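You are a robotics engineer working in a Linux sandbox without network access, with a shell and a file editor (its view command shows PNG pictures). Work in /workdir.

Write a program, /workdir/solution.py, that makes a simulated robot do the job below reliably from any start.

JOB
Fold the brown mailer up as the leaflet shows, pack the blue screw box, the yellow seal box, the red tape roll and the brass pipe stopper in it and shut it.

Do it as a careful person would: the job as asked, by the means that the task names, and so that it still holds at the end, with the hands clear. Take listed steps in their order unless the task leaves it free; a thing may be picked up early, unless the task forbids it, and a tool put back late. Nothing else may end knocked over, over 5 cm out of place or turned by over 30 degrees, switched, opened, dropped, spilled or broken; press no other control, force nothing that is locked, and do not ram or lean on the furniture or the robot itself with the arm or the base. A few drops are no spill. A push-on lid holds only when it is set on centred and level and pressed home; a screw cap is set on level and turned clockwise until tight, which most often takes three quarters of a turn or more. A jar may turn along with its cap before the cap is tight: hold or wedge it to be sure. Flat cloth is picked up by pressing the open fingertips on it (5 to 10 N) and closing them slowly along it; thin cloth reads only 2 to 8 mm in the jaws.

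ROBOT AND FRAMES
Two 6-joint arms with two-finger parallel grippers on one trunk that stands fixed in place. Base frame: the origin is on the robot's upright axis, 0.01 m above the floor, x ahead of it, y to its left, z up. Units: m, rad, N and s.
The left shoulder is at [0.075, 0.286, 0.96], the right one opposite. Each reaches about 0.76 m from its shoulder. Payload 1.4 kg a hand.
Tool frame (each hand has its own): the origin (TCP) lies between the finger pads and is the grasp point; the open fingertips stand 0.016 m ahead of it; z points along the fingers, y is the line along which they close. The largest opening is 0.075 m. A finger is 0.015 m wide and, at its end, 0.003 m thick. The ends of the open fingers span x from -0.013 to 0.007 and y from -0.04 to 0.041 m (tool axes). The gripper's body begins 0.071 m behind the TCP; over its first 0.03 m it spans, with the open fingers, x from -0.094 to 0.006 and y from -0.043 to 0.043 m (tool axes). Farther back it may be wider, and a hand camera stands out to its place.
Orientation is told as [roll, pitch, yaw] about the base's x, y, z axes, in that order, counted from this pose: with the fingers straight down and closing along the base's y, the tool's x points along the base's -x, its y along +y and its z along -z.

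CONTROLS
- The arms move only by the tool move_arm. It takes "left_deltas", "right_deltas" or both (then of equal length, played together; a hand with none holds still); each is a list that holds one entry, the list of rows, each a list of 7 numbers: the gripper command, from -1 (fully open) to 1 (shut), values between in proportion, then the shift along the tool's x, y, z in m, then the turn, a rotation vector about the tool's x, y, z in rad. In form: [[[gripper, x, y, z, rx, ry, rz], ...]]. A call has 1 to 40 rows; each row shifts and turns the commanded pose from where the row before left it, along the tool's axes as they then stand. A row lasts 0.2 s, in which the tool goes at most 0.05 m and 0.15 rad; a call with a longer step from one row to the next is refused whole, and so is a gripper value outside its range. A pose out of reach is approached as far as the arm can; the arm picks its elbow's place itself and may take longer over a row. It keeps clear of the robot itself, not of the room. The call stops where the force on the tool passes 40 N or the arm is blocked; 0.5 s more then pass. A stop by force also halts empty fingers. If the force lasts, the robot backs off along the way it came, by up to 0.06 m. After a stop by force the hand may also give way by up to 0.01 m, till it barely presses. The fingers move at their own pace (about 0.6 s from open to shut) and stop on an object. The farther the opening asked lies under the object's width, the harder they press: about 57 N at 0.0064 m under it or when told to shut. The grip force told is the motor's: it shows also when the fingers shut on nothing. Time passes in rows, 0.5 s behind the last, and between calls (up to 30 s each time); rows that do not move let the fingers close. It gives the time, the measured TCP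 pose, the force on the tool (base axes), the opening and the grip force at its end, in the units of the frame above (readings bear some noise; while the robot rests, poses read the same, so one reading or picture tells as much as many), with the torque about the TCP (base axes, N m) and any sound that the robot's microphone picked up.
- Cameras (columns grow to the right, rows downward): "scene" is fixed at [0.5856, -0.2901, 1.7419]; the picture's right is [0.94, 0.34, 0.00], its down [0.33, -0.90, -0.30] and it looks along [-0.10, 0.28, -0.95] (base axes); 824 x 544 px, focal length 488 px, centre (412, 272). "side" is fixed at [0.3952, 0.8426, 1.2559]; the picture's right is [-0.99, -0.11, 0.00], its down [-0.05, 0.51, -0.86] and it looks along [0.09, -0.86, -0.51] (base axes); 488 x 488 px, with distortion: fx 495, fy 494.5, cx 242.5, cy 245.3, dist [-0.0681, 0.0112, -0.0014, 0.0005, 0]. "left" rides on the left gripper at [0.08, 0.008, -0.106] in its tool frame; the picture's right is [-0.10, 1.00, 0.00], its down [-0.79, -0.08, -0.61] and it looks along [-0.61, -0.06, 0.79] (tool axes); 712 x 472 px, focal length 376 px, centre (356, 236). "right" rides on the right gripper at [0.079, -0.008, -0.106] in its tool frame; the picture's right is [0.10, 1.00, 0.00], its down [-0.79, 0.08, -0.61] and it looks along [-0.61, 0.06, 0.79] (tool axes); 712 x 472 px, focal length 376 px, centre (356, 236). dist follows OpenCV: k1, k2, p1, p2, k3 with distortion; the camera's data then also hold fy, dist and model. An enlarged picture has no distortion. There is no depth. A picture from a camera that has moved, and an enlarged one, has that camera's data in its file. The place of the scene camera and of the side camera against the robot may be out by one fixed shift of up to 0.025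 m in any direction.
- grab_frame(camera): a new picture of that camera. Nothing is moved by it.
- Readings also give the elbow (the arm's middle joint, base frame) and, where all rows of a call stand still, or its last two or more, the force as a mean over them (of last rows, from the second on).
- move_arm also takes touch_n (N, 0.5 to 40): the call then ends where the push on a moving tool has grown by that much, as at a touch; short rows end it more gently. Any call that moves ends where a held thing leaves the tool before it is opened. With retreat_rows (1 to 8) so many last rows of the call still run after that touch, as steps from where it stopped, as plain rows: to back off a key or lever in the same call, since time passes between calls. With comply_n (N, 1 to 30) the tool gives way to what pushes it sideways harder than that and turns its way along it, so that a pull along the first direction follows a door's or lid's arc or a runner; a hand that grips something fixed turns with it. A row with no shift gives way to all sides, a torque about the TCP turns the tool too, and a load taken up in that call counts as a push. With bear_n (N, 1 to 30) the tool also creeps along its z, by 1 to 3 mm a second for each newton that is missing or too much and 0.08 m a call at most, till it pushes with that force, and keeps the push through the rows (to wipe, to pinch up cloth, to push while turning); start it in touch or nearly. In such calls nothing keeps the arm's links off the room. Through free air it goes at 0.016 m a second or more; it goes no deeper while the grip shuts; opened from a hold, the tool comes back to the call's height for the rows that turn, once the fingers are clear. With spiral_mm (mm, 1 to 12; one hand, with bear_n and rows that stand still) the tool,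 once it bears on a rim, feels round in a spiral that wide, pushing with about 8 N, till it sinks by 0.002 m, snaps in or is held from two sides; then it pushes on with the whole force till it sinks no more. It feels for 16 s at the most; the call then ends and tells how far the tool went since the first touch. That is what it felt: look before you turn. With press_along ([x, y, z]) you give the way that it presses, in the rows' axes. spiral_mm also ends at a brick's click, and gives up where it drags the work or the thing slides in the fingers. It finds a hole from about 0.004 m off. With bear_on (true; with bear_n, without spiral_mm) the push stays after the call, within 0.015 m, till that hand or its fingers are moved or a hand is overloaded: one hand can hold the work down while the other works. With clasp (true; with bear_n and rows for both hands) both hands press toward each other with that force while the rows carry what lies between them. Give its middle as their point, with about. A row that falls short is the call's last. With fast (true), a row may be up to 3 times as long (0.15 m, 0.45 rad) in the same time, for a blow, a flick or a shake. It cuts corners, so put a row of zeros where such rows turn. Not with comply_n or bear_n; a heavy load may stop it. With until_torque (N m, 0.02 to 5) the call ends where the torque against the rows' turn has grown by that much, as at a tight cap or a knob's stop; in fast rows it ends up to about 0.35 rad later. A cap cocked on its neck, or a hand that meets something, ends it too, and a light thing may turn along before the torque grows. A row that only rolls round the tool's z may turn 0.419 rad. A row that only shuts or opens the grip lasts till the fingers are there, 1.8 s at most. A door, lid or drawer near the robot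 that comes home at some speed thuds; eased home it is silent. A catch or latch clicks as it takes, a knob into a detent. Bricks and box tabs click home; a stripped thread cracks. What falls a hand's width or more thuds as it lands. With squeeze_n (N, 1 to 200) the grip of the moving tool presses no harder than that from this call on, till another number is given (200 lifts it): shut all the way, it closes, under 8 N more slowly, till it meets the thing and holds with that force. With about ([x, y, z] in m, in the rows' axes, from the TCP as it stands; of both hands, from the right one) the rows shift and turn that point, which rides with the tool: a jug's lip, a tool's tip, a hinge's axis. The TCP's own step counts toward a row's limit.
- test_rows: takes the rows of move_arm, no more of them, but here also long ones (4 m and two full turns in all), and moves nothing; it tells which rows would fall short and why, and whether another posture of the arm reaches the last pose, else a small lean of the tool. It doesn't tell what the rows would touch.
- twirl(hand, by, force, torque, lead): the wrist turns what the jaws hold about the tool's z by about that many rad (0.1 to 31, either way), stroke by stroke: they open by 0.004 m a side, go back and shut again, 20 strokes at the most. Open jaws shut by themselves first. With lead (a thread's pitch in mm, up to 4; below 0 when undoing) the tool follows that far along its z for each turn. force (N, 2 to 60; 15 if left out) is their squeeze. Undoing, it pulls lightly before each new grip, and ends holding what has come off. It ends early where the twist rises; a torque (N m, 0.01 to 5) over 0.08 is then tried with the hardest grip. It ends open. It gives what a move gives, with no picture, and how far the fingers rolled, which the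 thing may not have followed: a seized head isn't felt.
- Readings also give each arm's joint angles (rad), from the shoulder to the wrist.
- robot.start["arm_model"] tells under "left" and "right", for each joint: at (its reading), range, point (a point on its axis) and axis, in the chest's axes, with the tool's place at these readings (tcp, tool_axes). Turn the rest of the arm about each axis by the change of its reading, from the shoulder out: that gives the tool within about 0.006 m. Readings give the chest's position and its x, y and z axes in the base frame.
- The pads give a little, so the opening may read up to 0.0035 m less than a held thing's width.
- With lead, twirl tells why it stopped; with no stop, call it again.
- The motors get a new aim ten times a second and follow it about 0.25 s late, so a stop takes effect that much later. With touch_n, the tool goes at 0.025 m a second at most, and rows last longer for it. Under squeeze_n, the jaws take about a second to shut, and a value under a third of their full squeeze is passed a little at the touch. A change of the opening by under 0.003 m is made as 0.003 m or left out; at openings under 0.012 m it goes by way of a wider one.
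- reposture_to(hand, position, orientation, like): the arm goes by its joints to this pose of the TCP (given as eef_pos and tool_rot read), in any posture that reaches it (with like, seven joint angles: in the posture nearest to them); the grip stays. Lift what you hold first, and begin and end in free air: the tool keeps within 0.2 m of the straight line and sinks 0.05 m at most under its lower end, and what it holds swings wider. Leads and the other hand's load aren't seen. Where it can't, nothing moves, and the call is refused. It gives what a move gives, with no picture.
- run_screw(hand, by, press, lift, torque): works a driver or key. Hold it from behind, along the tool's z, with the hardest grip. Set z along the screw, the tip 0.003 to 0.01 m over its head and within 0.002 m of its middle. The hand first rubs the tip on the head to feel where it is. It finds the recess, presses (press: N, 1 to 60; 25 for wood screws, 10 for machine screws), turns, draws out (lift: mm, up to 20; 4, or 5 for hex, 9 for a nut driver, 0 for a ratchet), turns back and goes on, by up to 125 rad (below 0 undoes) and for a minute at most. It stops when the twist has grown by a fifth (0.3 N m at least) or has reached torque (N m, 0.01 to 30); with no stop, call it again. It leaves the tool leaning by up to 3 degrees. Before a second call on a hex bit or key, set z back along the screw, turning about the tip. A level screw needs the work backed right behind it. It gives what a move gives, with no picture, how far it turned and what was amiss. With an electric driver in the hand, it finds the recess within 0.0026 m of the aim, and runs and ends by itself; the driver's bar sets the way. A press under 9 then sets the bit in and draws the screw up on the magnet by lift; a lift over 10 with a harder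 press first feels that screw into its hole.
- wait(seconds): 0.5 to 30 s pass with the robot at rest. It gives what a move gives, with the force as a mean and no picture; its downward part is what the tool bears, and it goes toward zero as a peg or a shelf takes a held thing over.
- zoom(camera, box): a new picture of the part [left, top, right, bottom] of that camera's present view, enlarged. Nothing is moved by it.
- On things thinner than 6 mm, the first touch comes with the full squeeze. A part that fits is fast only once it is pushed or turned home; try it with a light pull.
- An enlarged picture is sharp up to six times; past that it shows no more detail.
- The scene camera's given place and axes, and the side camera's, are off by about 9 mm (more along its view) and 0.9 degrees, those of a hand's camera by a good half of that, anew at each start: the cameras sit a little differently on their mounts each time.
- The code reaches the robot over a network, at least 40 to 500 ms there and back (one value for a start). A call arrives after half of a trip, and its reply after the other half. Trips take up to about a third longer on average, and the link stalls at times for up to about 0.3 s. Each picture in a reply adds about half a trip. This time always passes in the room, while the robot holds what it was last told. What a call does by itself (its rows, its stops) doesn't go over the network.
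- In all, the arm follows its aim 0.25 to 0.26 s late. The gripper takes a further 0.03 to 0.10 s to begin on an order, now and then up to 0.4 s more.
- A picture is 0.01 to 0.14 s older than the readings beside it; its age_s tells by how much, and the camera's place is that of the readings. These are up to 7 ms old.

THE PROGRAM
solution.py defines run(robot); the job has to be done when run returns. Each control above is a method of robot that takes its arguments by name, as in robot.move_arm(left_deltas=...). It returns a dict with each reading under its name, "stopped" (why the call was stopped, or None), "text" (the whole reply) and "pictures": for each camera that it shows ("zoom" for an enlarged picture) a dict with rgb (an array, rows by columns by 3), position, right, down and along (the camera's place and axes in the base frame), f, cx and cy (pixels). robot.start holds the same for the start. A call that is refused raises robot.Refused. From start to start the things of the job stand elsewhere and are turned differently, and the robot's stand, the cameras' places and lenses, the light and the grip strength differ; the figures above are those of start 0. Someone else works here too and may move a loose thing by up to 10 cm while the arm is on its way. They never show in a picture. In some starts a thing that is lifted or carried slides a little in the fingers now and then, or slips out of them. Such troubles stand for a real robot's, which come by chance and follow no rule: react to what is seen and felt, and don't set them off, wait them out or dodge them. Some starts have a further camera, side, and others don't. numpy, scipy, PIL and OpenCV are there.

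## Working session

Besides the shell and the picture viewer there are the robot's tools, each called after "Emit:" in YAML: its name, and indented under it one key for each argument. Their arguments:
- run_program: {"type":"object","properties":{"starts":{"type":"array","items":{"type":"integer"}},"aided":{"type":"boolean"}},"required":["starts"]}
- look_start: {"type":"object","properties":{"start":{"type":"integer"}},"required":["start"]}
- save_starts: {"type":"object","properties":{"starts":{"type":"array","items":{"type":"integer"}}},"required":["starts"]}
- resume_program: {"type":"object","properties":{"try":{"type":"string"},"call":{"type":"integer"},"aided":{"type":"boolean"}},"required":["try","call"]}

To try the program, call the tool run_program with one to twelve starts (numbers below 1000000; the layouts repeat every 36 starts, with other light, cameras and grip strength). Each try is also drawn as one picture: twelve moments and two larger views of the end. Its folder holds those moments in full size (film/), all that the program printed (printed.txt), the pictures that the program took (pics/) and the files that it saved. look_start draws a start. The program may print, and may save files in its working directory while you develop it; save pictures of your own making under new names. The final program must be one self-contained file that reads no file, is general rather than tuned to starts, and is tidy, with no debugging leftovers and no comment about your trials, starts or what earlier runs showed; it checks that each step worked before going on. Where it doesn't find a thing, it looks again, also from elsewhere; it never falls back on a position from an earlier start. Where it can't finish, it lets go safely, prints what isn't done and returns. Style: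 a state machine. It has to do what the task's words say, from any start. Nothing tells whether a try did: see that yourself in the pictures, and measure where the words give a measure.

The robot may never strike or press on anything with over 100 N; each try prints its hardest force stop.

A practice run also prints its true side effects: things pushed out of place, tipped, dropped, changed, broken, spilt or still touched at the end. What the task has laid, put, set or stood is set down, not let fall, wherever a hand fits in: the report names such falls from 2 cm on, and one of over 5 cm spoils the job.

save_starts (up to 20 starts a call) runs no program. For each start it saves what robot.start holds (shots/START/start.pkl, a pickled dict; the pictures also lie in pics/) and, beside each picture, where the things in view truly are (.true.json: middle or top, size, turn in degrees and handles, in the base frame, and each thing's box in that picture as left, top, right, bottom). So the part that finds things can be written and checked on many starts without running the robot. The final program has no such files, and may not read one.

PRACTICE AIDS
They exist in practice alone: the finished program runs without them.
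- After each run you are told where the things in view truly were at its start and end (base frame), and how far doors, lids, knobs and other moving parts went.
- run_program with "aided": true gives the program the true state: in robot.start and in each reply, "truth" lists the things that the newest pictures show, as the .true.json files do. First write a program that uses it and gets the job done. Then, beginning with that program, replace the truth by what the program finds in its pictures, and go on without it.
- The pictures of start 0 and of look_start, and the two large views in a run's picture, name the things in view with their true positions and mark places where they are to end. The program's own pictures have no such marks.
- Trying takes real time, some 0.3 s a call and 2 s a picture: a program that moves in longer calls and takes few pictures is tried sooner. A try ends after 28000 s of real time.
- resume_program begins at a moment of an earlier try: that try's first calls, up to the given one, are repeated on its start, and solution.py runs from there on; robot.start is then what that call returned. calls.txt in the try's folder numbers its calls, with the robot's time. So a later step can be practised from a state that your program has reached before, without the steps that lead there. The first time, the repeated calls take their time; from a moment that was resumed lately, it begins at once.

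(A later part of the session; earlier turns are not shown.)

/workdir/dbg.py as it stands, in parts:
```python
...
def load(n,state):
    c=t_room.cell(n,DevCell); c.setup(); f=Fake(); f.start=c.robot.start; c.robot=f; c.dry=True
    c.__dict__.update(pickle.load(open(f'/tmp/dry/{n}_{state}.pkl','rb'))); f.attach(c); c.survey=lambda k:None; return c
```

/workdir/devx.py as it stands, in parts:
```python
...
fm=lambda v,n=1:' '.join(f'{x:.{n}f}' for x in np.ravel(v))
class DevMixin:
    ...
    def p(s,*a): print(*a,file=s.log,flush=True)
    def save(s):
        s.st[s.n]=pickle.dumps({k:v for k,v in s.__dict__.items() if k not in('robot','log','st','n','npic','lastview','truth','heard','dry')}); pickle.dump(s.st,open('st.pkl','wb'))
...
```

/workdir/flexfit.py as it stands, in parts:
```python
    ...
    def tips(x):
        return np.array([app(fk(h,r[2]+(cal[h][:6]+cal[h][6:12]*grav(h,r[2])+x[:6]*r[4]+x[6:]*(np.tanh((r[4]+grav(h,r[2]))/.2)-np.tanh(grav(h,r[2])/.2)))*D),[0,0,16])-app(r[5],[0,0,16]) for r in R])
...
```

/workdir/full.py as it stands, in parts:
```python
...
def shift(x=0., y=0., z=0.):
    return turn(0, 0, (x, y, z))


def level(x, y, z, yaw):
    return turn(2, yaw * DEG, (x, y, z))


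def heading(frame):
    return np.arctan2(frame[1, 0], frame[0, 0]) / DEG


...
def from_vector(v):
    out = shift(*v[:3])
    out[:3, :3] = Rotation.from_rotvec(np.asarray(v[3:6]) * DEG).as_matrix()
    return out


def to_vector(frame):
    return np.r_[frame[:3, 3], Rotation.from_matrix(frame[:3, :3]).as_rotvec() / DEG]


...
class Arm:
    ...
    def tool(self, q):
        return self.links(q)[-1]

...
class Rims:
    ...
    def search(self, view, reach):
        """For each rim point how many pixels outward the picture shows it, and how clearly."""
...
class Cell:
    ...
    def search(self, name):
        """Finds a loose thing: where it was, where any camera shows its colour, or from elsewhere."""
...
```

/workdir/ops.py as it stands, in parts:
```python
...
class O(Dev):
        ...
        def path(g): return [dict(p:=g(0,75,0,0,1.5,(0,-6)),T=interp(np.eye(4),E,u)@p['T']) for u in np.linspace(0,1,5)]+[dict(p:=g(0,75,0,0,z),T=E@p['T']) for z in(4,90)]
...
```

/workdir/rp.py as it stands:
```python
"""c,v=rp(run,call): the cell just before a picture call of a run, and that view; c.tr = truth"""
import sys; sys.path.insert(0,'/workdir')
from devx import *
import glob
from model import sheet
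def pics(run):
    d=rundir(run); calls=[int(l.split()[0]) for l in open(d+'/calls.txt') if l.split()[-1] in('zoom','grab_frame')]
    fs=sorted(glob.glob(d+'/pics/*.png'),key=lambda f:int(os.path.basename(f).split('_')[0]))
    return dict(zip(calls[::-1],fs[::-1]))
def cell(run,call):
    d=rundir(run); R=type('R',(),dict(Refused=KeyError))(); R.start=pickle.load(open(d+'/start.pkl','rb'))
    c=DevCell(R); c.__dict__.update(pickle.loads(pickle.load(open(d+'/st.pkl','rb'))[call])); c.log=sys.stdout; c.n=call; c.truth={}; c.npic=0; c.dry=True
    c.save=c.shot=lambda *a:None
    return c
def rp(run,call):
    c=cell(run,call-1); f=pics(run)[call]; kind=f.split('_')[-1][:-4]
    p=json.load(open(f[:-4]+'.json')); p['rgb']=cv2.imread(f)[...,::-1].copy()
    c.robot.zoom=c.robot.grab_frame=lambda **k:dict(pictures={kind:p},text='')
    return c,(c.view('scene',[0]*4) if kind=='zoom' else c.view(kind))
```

View /workdir/pics/m.png

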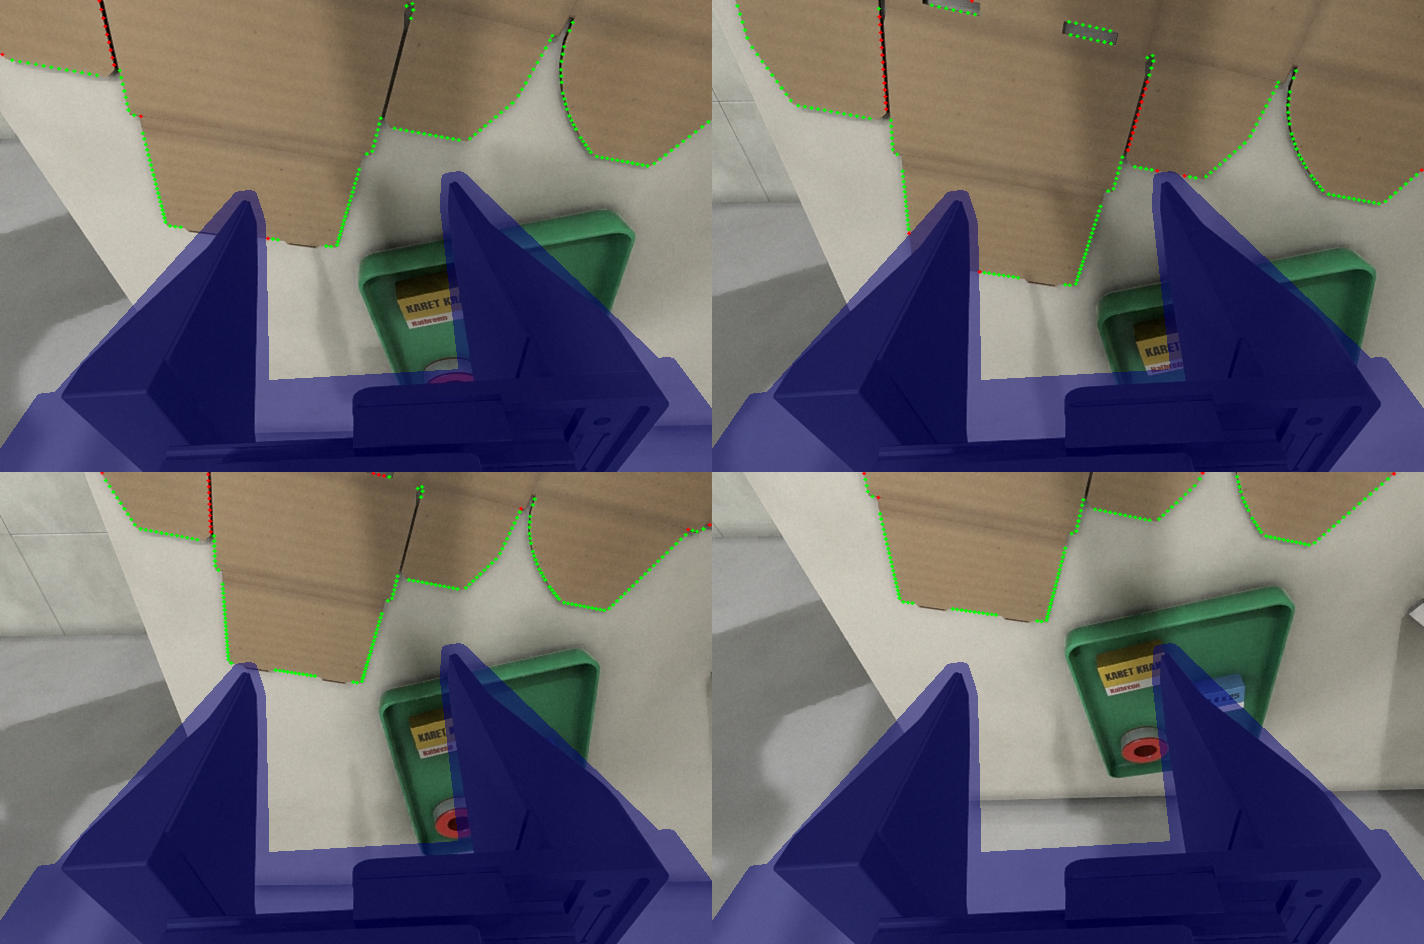

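```bash
cd /workdir && cat > /tmp/col.py <<'E'
import sys; sys.path.insert(0,'/workdir')
from rp import *
import re
data={}
for d in sorted(glob.glob('runs/09[3-6]_*')+glob.glob('runs/10[47]_*')):
    L=open(d+'/log.txt').read(); m=re.search(r'== (\d+) lift_edges\n(?:.*\n)*?V(\d+)',L)
    if not m: continue
    s=pickle.loads(pickle.load(open(d+'/st.pkl','rb'))[int(m[1])]); t=pickle.load(open(f'{d}/r{m[2]}.pkl','rb'))['truth']
    if 'brown mailer' not in t: print(d,'no truth'); continue
    t=t['brown mailer']; st=pickle.load(open(d+'/start.pkl','rb'))
    data[d[5:]]=dict(shots=s['shots'],arms=s['arms'],place=s['place'],true=np.array(t['centre'])*1000,q0={h:np.delete(st[h+'_joint angles'],2) for h in SIDES})
data['107_start35']['shots']=pickle.load(open('runs/113_start35/shots.pkl','rb'))
pickle.dump(data,open('calall.pkl','wb'))
for k,v in data.items(): print(k,len(v['shots']),fm(v['true']-v['place'][:3,3],0),'|',*[fm(a.offset/DEG)+' |' for a in v['arms'].values()])
E
python3 /tmp/col.py; cat > /tmp/cf.py <<'E'
import sys; sys.path.insert(0,'/workdir')
from rp import *
data=pickle.load(open('calall.pkl','rb')); tips=shift(6,0,15.5); out=[]
for k,D in data.items():
    def misses(v):
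        place=level(*D['true'],heading(D['place'])+v[36]); res=[v[:36]/np.tile(np.repeat([3,.3,.4,30],[6,6,3,3]),2)]
        for arm,part in zip(D['arms'].values(),v[:36].reshape(2,18)):
            arm.offset,arm.flex=part[:6]*DEG,FLEX*(1+part[6:12]); arm.mount=tips@from_vector([0,0,0,*part[12:15]])@inv(tips)@arm.drawn_mount
            shots=[s for s in D['shots'] if s[0]==arm.side and s[1][2]>78*DEG]; q=np.array([s[1] for s in shots])
            if len(shots):
                seen=place@np.array([s[2] for s in shots])@inv(arm.mount)
                res+=[to_vector(d)/np.repeat([1,.3],3) for d in inv(shift(*part[15:])@arm.tool(q+arm.sag(q)))@seen]
        return np.concatenate(res)
    r=least_squares(misses,np.zeros(37),loss='soft_l1',f_scale=2,max_nfev=12); v=r.x
    print(k,f'{r.cost:.0f}',*[fm(p[:6])+' > '+fm(p[15:],0)+' |' for p in v[:36].reshape(2,18)]); out.append(v)
np.save('/tmp/cf.npy',out)
E
OMP_NUM_THREADS=1 python3 /tmp/cf.py
```

```text
093_start41 12 -6 -8 -1 | -1.7 -1.2 0.5 -0.9 -0.1 -2.3 | 2.0 -0.5 -0.6 -4.0 1.1 -0.1 |
093_start48 16 6 -5 -0 | -0.8 -0.6 0.0 1.3 0.4 0.7 | 1.1 -0.9 0.7 -2.0 0.3 0.7 |
093_start53 13 0 8 1 | 0.9 -1.1 0.7 -2.2 -0.1 4.7 | -1.1 -0.5 0.7 0.1 0.3 -2.0 |
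094_start39 13 6 6 -1 | 2.0 -0.9 -0.4 0.1 2.5 1.4 | -1.8 -0.4 0.5 2.1 -1.5 -0.2 |
094_start41 12 -6 -9 -1 | -1.7 -1.2 0.4 -0.7 -0.1 -2.2 | 2.0 -0.5 -0.7 -3.8 1.1 -0.1 |
094_start64 11 9 -1 -3 | 0.5 -1.2 0.2 1.6 2.0 2.4 | 0.6 -0.4 -0.4 0.8 0.5 -2.9 |
094_start66 11 -0 -2 0 | -0.7 -0.6 -0.0 -0.4 -0.5 0.1 | 0.8 -0.4 -0.4 -1.2 1.4 1.5 |
095_start37 15 5 -8 -2 | -1.3 -1.1 0.9 1.4 1.2 0.4 | 1.0 -0.9 0.4 -1.7 -0.8 1.5 |
095_start40 13 12 -2 -1 | 0.1 -0.6 -0.1 2.1 0.3 -2.5 | 1.2 0.4 -1.1 2.0 2.9 -0.9 |
095_start52 15 13 2 -3 | 0.4 -0.7 -0.3 2.4 -0.4 -3.6 | -0.1 -0.5 0.0 2.3 0.0 -1.3 |
095_start66 15 -0 -1 -1 | -0.6 -0.8 -0.1 -0.2 -0.4 0.1 | 0.7 -0.7 -0.1 -1.3 1.5 1.6 |
096_start72 16 9 4 -0 | 1.4 -1.0 0.5 0.1 1.5 0.6 | -1.0 -0.2 0.2 2.1 -0.5 -1.7 |
096_start74 15 -0 14 -2 | 2.7 -1.6 0.4 -2.6 1.0 -0.1 | -2.0 -0.7 0.7 2.0 -0.2 -2.0 |
096_start78 15 -10 8 1 | 0.8 -1.6 0.8 -4.9 -0.9 4.6 | -1.7 -0.9 1.2 -2.0 -0.6 -0.1 |
096_start79 15 12 -9 -2 | -0.6 -0.7 0.2 2.8 2.6 0.8 | 1.7 -1.0 0.3 -1.2 -0.1 -0.3 |
096_start80 16 12 -6 -2 | -1.5 -1.2 0.9 2.6 0.0 0.7 | 1.5 -0.8 0.2 -0.5 0.1 -2.1 |
096_start81 15 5 1 1 | 0.7 -0.9 0.7 -0.5 0.7 -0.1 | -1.2 -0.3 0.1 1.2 -1.6 -1.2 |
096_start82 15 8 -12 -0 | -2.1 -0.4 0.3 2.8 1.4 1.8 | 3.1 -0.7 -0.8 -2.4 1.4 -1.5 |
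096_start83 15 -7 2 1 | -0.1 -0.9 0.5 -3.0 0.0 2.9 | 0.2 -0.7 0.7 -3.2 1.3 -0.9 |
104_start13 15 2 -2 0 | -0.0 -1.1 0.6 -0.7 0.8 -1.0 | 0.2 -0.5 0.1 -0.9 -0.0 -1.5 |
104_start14 15 10 -10 -1 | -1.5 -1.1 0.8 1.9 0.4 -2.0 | 1.5 -0.9 0.3 -1.8 -0.7 -0.2 |
104_start15 15 -4 1 1 | 0.6 -1.1 0.5 -2.4 0.9 0.4 | 0.6 -0.1 -0.7 -1.5 1.9 -1.2 |
104_start18 15 -5 5 -1 | 0.8 -1.4 0.3 -2.6 0.3 2.8 | -0.9 -0.7 0.2 -0.7 0.3 0.3 |
104_start19 15 3 9 1 | 2.0 -1.1 0.5 -2.2 -0.5 -1.8 | -1.8 -0.6 1.2 1.9 0.7 3.3 |
104_start22 15 5 -14 1 | -1.7 -0.7 0.7 1.2 1.6 -1.9 | 2.8 -0.3 -1.0 -3.6 0.3 -0.8 |
104_start23 15 8 17 -2 | 2.8 -1.0 -0.0 -0.6 -0.7 -0.3 | -2.7 -0.0 0.4 5.0 0.8 -2.8 |
104_start24 12 9 3 -1 | 1.2 -1.2 0.6 0.4 1.2 0.4 | -0.3 -0.2 0.1 1.7 0.5 -2.8 |
104_start82 15 8 -12 0 | -2.2 -0.4 0.5 2.6 1.5 1.9 | 3.2 -0.6 -0.8 -2.5 1.4 -1.5 |
107_start25 15 6 -6 1 | -0.3 -0.8 0.8 0.7 2.1 0.1 | 1.0 -0.7 0.7 -2.2 -0.5 -2.6 |
107_start26 15 4 3 1 | 0.7 -1.2 1.0 -1.1 1.0 1.4 | 0.1 0.5 -0.8 1.0 1.6 -4.5 |
107_start27 15 7 -9 -0 | -1.3 -1.2 1.3 1.5 1.2 1.6 | 1.8 -1.5 1.2 -3.0 -0.1 -1.8 |
107_start29 15 5 -4 -2 | -1.7 -0.8 0.4 1.1 -2.2 -0.3 | 1.2 -1.2 0.8 -1.7 0.9 -0.7 |
107_start31 15 14 -2 -2 | 0.5 -0.9 0.2 2.1 1.4 -3.0 | 0.9 -0.2 -0.8 2.5 1.5 -0.2 |
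107_start32 16 -7 -2 -2 | -0.2 -0.9 -0.1 -2.0 0.0 -1.2 | -0.3 -0.6 -0.3 -1.9 -1.0 1.6 |
107_start34 15 9 5 -2 | 0.4 -1.3 0.7 0.6 -0.9 1.5 | -0.4 -1.0 1.0 1.9 0.7 0.9 |
107_start35 30 22 -4 -4 | -1.9 -0.5 0.3 5.3 -0.7 1.3 | 1.5 -0.6 -0.4 2.4 0.5 -1.1 |
107_start57 15 10 -14 -0 | -2.1 -0.6 0.4 2.8 -0.2 -4.3 | 1.7 -0.3 -0.6 -0.9 -1.4 -0.3 |
093_start41 11 -0.4 -1.4 0.7 -0.8 -0.0 -2.5 > -0 -3 -1 | 0.5 -0.1 -0.7 -4.2 1.2 -0.2 > -17 -2 1 |
093_start48 19 0.0 -0.7 0.3 1.1 0.4 0.6 > 9 -1 -0 | 0.3 -1.0 1.0 -2.1 0.5 0.8 > 0 1 0 |
093_start53 18 0.1 -1.0 0.8 -2.5 -0.1 4.7 > -2 4 2 | -0.1 -0.5 0.5 0.4 0.5 -1.9 > 6 3 -0 |
094_start39 14 0.6 -0.9 -0.3 -0.0 2.5 1.3 > 1 -2 -1 | -0.5 -0.5 0.5 2.0 -1.4 -0.2 > 15 -1 -2 |
094_start41 14 -0.4 -1.4 0.6 -0.7 -0.1 -2.4 > -0 -3 -2 | 0.4 -0.1 -0.9 -4.0 1.2 -0.3 > -17 -2 0 |
094_start64 7 0.1 -1.4 0.6 1.4 2.1 2.0 > 9 -4 -2 | -0.1 -1.2 0.7 0.5 0.6 -3.6 > 6 5 -4 |
094_start66 7 -0.3 -0.7 0.1 -0.4 -0.4 -0.0 > 1 -1 -0 | 0.2 -0.3 -0.4 -1.2 1.5 1.4 > -5 0 1 |
095_start37 18 -0.2 -1.2 0.9 1.5 1.2 0.4 > 10 -4 -2 | -0.1 -0.9 0.5 -1.8 -0.8 1.5 > -1 -3 -2 |
095_start40 13 0.2 -1.0 0.3 2.0 0.3 -2.8 > 13 -3 -1 | 0.2 -1.1 1.1 1.4 2.9 -1.3 > 8 8 -2 |
095_start52 20 0.1 -0.5 -0.2 2.2 -0.4 -4.0 > 12 -0 -2 | -0.7 0.0 -0.3 2.1 0.1 -1.8 > 8 3 -1 |
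095_start66 12 -0.3 -0.9 0.2 -0.4 -0.4 -0.0 > 1 -1 -1 | 0.1 -0.9 0.2 -1.3 1.5 1.4 > -4 2 -2 |
096_start72 17 0.4 -1.2 1.0 -0.2 1.5 0.4 > 6 -3 0 | -0.4 -0.5 0.5 2.2 -0.3 -2.0 > 13 2 -1 |
096_start74 19 0.9 -1.3 0.6 -3.1 1.0 -0.2 > -6 3 1 | 0.1 -2.4 1.6 2.7 0.2 -2.0 > 17 7 -9 |
096_start78 23 0.3 -2.9 2.5 -5.2 -1.0 4.9 > -7 2 0 | -0.2 -0.8 0.7 -1.6 -0.3 0.3 > -1 0 -0 |
096_start79 28 0.6 -0.9 0.3 2.9 2.7 0.6 > 16 -4 -3 | 0.5 -1.1 0.6 -1.4 0.1 -0.3 > 3 -2 -1 |
096_start80 20 -0.2 -1.3 1.0 2.7 0.1 0.7 > 17 0 -3 | 0.2 -0.3 -0.2 -0.6 0.3 -2.2 > 1 -0 -1 |
096_start81 13 0.0 -0.9 0.9 -0.8 0.7 -0.2 > 4 -3 1 | -0.7 -0.8 0.5 1.3 -1.5 -1.3 > 10 0 -1 |
096_start82 12 -1.1 -0.6 0.6 2.7 1.5 1.5 > 12 -8 -1 | 1.6 -1.4 0.2 -2.7 1.5 -1.7 > -1 -2 -1 |
096_start83 26 -0.3 -0.9 0.8 -3.2 0.0 2.7 > -7 0 2 | 0.1 -0.8 0.7 -3.2 1.4 -1.1 > -7 2 1 |
104_start13 18 -0.1 -1.3 1.0 -0.8 0.8 -1.2 > 3 -3 0 | -0.1 -0.5 0.2 -0.9 0.2 -1.6 > -0 0 0 |
104_start14 21 -0.1 -1.1 1.1 1.6 0.4 -2.1 > 15 -3 0 | 0.2 -1.8 0.9 -1.6 -0.4 -0.2 > 1 0 -5 |
104_start15 14 0.2 -1.3 0.9 -2.6 1.0 0.1 > -4 -2 1 | 0.4 -0.2 -0.5 -1.5 2.1 -1.4 > -5 3 0 |
104_start18 13 0.0 -1.3 0.5 -2.9 0.3 2.7 > -7 1 -0 | -0.1 -1.1 0.2 -0.3 0.5 0.3 > 0 2 -4 |
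104_start19 12 0.5 -0.9 0.6 -2.6 -0.5 -1.8 > -2 2 3 | -0.3 -0.5 0.3 2.7 0.7 3.1 > 12 1 -2 |
104_start22 27 -0.2 -1.0 1.1 1.1 1.7 -2.3 > 11 -7 1 | 0.5 -1.0 0.0 -4.0 0.4 -1.1 > -10 0 -0 |
104_start23 22 0.3 -1.0 0.3 -0.9 -0.7 -0.5 > 1 3 -0 | -0.7 -1.1 1.0 5.4 0.8 -3.1 > 24 9 -7 |
104_start24 10 -0.0 -1.5 0.9 0.3 1.2 0.1 > 6 -5 -1 | -0.4 -0.7 1.0 1.5 0.8 -4.0 > 10 7 -1 |
104_start82 16 -1.2 -0.6 0.7 2.7 1.5 1.6 > 12 -8 -1 | 1.6 -1.1 0.1 -2.9 1.4 -1.8 > -2 -2 0 |
107_start25 18 0.3 -1.0 1.0 0.7 2.1 -0.1 > 9 -4 1 | 0.3 -1.0 1.1 -2.3 -0.3 -2.6 > 1 -1 0 |
107_start26 23 0.1 -1.4 1.5 -1.4 1.1 1.1 > 3 -1 2 | 0.1 -0.7 0.5 0.8 1.6 -4.8 > 6 7 -2 |
107_start27 16 0.1 -1.3 1.4 1.6 1.2 1.5 > 13 -2 -1 | 0.6 -1.7 1.5 -3.1 0.1 -1.7 > -1 -1 -0 |
107_start29 13 -0.6 -0.9 0.4 1.1 -2.2 -0.4 > 9 2 -2 | 0.2 -1.0 0.5 -1.7 1.1 -0.7 > -3 1 -1 |
107_start31 13 0.4 -1.2 0.7 1.9 1.4 -3.4 > 16 -4 -2 | 0.2 -0.6 -0.3 2.5 1.6 -0.6 > 11 4 -3 |
107_start32 27 -0.4 -0.8 0.2 -2.5 0.0 -1.3 > -7 -3 -1 | -0.3 -0.8 -0.6 -1.5 -1.0 1.5 > -7 -2 -5 |
107_start34 18 0.2 -1.0 0.8 0.3 -1.0 1.5 > 8 4 0 | 0.0 -1.5 0.8 2.5 0.9 0.9 > 12 4 -6 |
107_start35 34 -0.2 -0.2 -0.1 5.6 -0.7 1.5 > 26 3 -4 | -0.0 0.1 -1.0 2.3 0.6 -1.1 > 9 0 -2 |
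107_start57 13 -0.5 -0.8 0.6 2.8 -0.2 -4.5 > 17 -5 -1 | -0.1 -0.0 -0.8 -0.9 -1.2 -0.4 > -3 -4 0 |
```

```bash
cd /workdir && wc src/*.py && cat src/20_arm.py
```

```text
   121    411   3017 src/10_geometry.py
   150   1052   7581 src/20_arm.py
   141    826   6270 src/30_mailer.py
    65    417   3092 src/35_things.py
   306   2108  17141 src/40_vision.py
   322   2111  18192 src/50_cell.py
   381   2576  20834 src/60_hands.py
   402   2737  23163 src/70_folding.py
   194   1263  10889 src/80_packing.py
   200    766   7614 src/90_job.py
  2282  14267 117793 total
# ---------------------------------------------------------------- arms

SIDES = ('left', 'right')
OPEN = 75
TIP = np.array([0, 0, 17.2])
PALM = np.array([7, 0, -66.])
SERVO = np.array([250, 300, 200, 12.8, 12.8, 10.2])         # N m / rad
STRAIN = .31        # rad; a joint that gives way much farther counts as blocked
STIFFNESS = 3.5     # N / mm of a hand that presses straight down
FLEX = np.array([.04, .04, .04, .35, .45, .4]) * DEG        # behind the motors, per N m
PLAY = np.array([.1, .1, .15, .2, .2, .2]) * DEG
MASSES = [(1, 1.47, (0, 0, 130)), (2, .98, (120, 0, 55)), (3, .47, (60, 0, 50)),
          (4, .4, (35, 0, 0)), (5, .75, (5, 0, 75))]
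TRUNK = [((-200, -432, 790), (166, 432, 882)), ((-140, -40, 0), (5, 40, 2000))]
FINGER = np.array([(1, 1, 12, 3), (3, 3, -4, 4), (-17, 3, -4, 4), (0, 6, -22, 6), (-33, 6, -22, 6),
                   (-2, 8, -40, 8), (-25, 8, -40, 8), (-49, 8, -40, 8), (-5, 11, -58, 11),
                   (-45, 11, -58, 11), (-85, 11, -62, 11), (-3, 13, -76, 12), (-45, 13, -76, 12),
                   (-87, 13, -76, 12)], float)
ENDS, BLADES = 3, 17      # so many of an arm's balls, the first ones, cover its load and fingertips, and its blades
CAMERA = 53             # the number of the ball that covers its camera


@dataclass
class Step:
    """Where the tool shall truly be, and the force that it shall exert with its point `at`."""
    pose: np.ndarray
    width: float
    force: np.ndarray = field(default_factory=lambda: np.zeros(3))
    at: np.ndarray = field(default_factory=lambda: TIP)
    angles: dict = field(default_factory=dict)      # the folds that have changed by this step
    place: np.ndarray = None                        # where the mailer has been drawn to by then

    def moved(self, by):
        return replace(self, pose=by @ self.pose)

    def back(self, distance, width):
        return replace(self, pose=self.pose @ shift(z=-distance), width=width, force=np.zeros(3))

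    def folding(self, angles):
        return replace(self, angles=angles)


def rod(a, b, radius, count):
    return np.c_[np.linspace(a, b, count), np.full(count, radius)]


WRIST = np.r_[rod((-44, 0, -105), (-44, 0, -170), 30, 4), rod((0, 0, -125), (60, 0, -125), 8, 4), [(89, 0, -118, 24)]]
LIMBS = [(3, rod((74, 0, 45), (74, 0, 85), 32, 3)), (3, rod((0, 0, 0), (40, 0, 50), 38, 3)),
         (2, rod((10, 0, 60), (215, 0, 60), 35, 7)), (1, rod((0, 0, 90), (0, 0, 264), 42, 5))]


def hand_balls(width, load=0):
    half = np.r_[FINGER + [0, width / 2, 0, 0], [(x, y, -76, 12) for x in (-3, -30, -60, -87) for y in (10, 32)]]
    return np.r_[[(0, 0, 6, load)], np.stack([half, half * [1, -1, 1, 1]], 1).reshape(-1, 4), WRIST]


def carried(frames, point):
    return (frames[..., :3, :3] @ np.asarray(point, float)[..., None])[..., 0] + frames[..., :3, 3]


class Arm:
    """Kinematics, give and calibration of one arm; all of it works on stacks of poses too."""

    def __init__(self, side, start):
        self.side = side
        self.sign = 1 if side == 'left' else -1
        self.shoulder = np.array([60, 300 * self.sign, 960.])
        self.low, self.high = np.delete(start['arm_model'][side]['range'], 2, 0).T
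        self.offset, self.flex, self.tip = np.zeros(6), FLEX, TIP
        self.note(start)
        self.mount = inv(self.read) @ camera_pose(start['pictures'][side])
        self.drawn_mount = self.mount.copy()
        self.order, self.opening, self.squeeze = self.read, self.width, 200
        self.load = 0       # radius of the thing that the hand carries

    def note(self, reply):
        def reading(name):
            return np.array(reply[f'{self.side}_{name}'])
        self.read = shift(*reading('eef_pos') * 1000)
        self.read[:3, :3] = Rotation.from_euler('xyz', reading('tool_rot')).as_matrix() * [-1, 1, -1]
        self.force, self.torque = reading('ft_force'), reading('wrist_torque')
        self.width = float(reading('width')) * 1000

    def links(self, q):
        s, q = self.sign, np.moveaxis(q, -1, 0)
        out = [turn(2, -s * q[0], self.shoulder)]
        for step in (turn(1, q[1], (20, 0, 0)), turn(1, q[2] - np.pi / 2, (0, 0, 264)),
                     turn(1, q[3], (245, 0, 60)), turn(2, s * (q[4] - np.pi / 2), (74, 0, 0)),
                     turn(1, np.pi / 2) @ turn(2, -s * q[5]), shift(44, 0, 166.3)):
            out.append(out[-1] @ step)
        return out

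    def tool(self, q):
        return self.links(q)[-1]

    def joints(self, pose):
        s, x, z = self.sign, pose[..., :3, 0], pose[..., :3, 2]
        wrist = pose[..., :3, 3] - 44 * x - 166.3 * z - self.shoulder
        outward = unit(wrist * [1, 1, 0])
        across = cross(Z, outward)
        lean = np.clip(dot(z, across), -1, 1)
        link = unit(z - lean[..., None] * across)
        under = cross(across, link)
        far, high = dot(wrist - 74 * link, outward) - 20, (wrist - 74 * link)[..., 2]
        upper, fore = 264, np.hypot(245, 60)
        bend = np.arccos(np.clip((far ** 2 + high ** 2 - upper ** 2 - fore ** 2) / (2 * upper * fore), -1, 1))
        second = np.arctan2(far, high) - np.arctan2(fore * np.sin(bend), upper + fore * np.cos(bend))
        third = bend + np.arctan2(60, 245)
        return np.stack([-s * np.arctan2(outward[..., 1], outward[..., 0]), second, third,
                         np.arctan2(-link[..., 2], dot(link, outward)) - second - third + np.pi / 2,
                         np.pi / 2 + s * np.arcsin(lean),
                         -s * np.arctan2(dot(cross(under, x), z), dot(under, x))], -1)

    def leeway(self, q):
        """How far, in rad, the joints are from their stops and the elbow from being stretched."""
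        return np.minimum(np.minimum(q - self.low, self.high - q).min(-1), q[..., 2] - .5)

    def torques(self, links, point, force, torque=(0, 0, 0)):
        s = self.sign
        lines = [(2, -s), (1, 1), (1, 1), (1, 1), (2, s), (2, -s)]
        return np.stack([k * dot(link[..., :3, i], cross(point - link[..., :3, 3], force) / 1000 + torque)
                         for link, (i, k) in zip(links, lines)], -1)

    def sag(self, q, load=0.):
        """What the joints truly stand at beyond their readings."""
        links = self.links(q)
        for k, mass, centre in MASSES:
            load = load + self.torques(links, carried(links[k], centre), -9.81 * mass * Z) * (np.arange(6) <= k)
        return self.offset + self.flex * load + PLAY * np.tanh(load / .2)

    def pose(self, loaded=True):
        """The tool's true pose by the last readings."""
        q = self.joints(self.read)
        load = self.torques(self.links(q), self.read[:3, 3], self.force, self.torque)
        return self.tool(q + self.sag(q, load * loaded))

    def aim(self, steps):
        """For each step the true joint angles, and those that have to be ordered for it."""
        poses = np.array([step.pose for step in steps])
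        q = self.joints(poses)
        load = self.torques(self.links(q), carried(poses, [step.at for step in steps]),
                            -np.array([step.force for step in steps]))
        load /= np.maximum(1, abs(load / SERVO).max(-1, keepdims=True) / STRAIN)
        return q, q - self.sag(q, load) - load / SERVO

    def balls(self, q, width):
        """Centres and radii of balls that cover the arm, from the fingertips up."""
        parts, links = [(6, hand_balls(width, self.load)), *LIMBS], self.links(q)
        return (np.concatenate([carried(links[k][..., None, :, :], part[:, :3]) for k, part in parts], -2),
                np.concatenate([part[:, 3] for _, part in parts]))
```

```bash
cd /workdir && cat /tmp/col.py; echo ------; cat /tmp/cf.py; echo -----
```

```text
import sys; sys.path.insert(0,'/workdir')
from rp import *
import re
data={}
for d in sorted(glob.glob('runs/09[3-6]_*')+glob.glob('runs/10[47]_*')):
    L=open(d+'/log.txt').read(); m=re.search(r'== (\d+) lift_edges\n(?:.*\n)*?V(\d+)',L)
    if not m: continue
    s=pickle.loads(pickle.load(open(d+'/st.pkl','rb'))[int(m[1])]); t=pickle.load(open(f'{d}/r{m[2]}.pkl','rb'))['truth']
    if 'brown mailer' not in t: print(d,'no truth'); continue
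    t=t['brown mailer']; st=pickle.load(open(d+'/start.pkl','rb'))
    data[d[5:]]=dict(shots=s['shots'],arms=s['arms'],place=s['place'],true=np.array(t['centre'])*1000,q0={h:np.delete(st[h+'_joint angles'],2) for h in SIDES})
data['107_start35']['shots']=pickle.load(open('runs/113_start35/shots.pkl','rb'))
pickle.dump(data,open('calall.pkl','wb'))
for k,v in data.items(): print(k,len(v['shots']),fm(v['true']-v['place'][:3,3],0),'|',*[fm(a.offset/DEG)+' |' for a in v['arms'].values()])
------
import sys; sys.path.insert(0,'/workdir')
from rp import *
data=pickle.load(open('calall.pkl','rb')); tips=shift(6,0,15.5); out=[]
for k,D in data.items():
    def misses(v):
        place=level(*D['true'],heading(D['place'])+v[36]); res=[v[:36]/np.tile(np.repeat([3,.3,.4,30],[6,6,3,3]),2)]
        for arm,part in zip(D['arms'].values(),v[:36].reshape(2,18)):
            arm.offset,arm.flex=part[:6]*DEG,FLEX*(1+part[6:12]); arm.mount=tips@from_vector([0,0,0,*part[12:15]])@inv(tips)@arm.drawn_mount
            shots=[s for s in D['shots'] if s[0]==arm.side and s[1][2]>78*DEG]; q=np.array([s[1] for s in shots])
            if len(shots):
                seen=place@np.array([s[2] for s in shots])@inv(arm.mount)
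                res+=[to_vector(d)/np.repeat([1,.3],3) for d in inv(shift(*part[15:])@arm.tool(q+arm.sag(q)))@seen]
        return np.concatenate(res)
    r=least_squares(misses,np.zeros(37),loss='soft_l1',f_scale=2,max_nfev=12); v=r.x
    print(k,f'{r.cost:.0f}',*[fm(p[:6])+' > '+fm(p[15:],0)+' |' for p in v[:36].reshape(2,18)]); out.append(v)
np.save('/tmp/cf.npy',out)
-----
```

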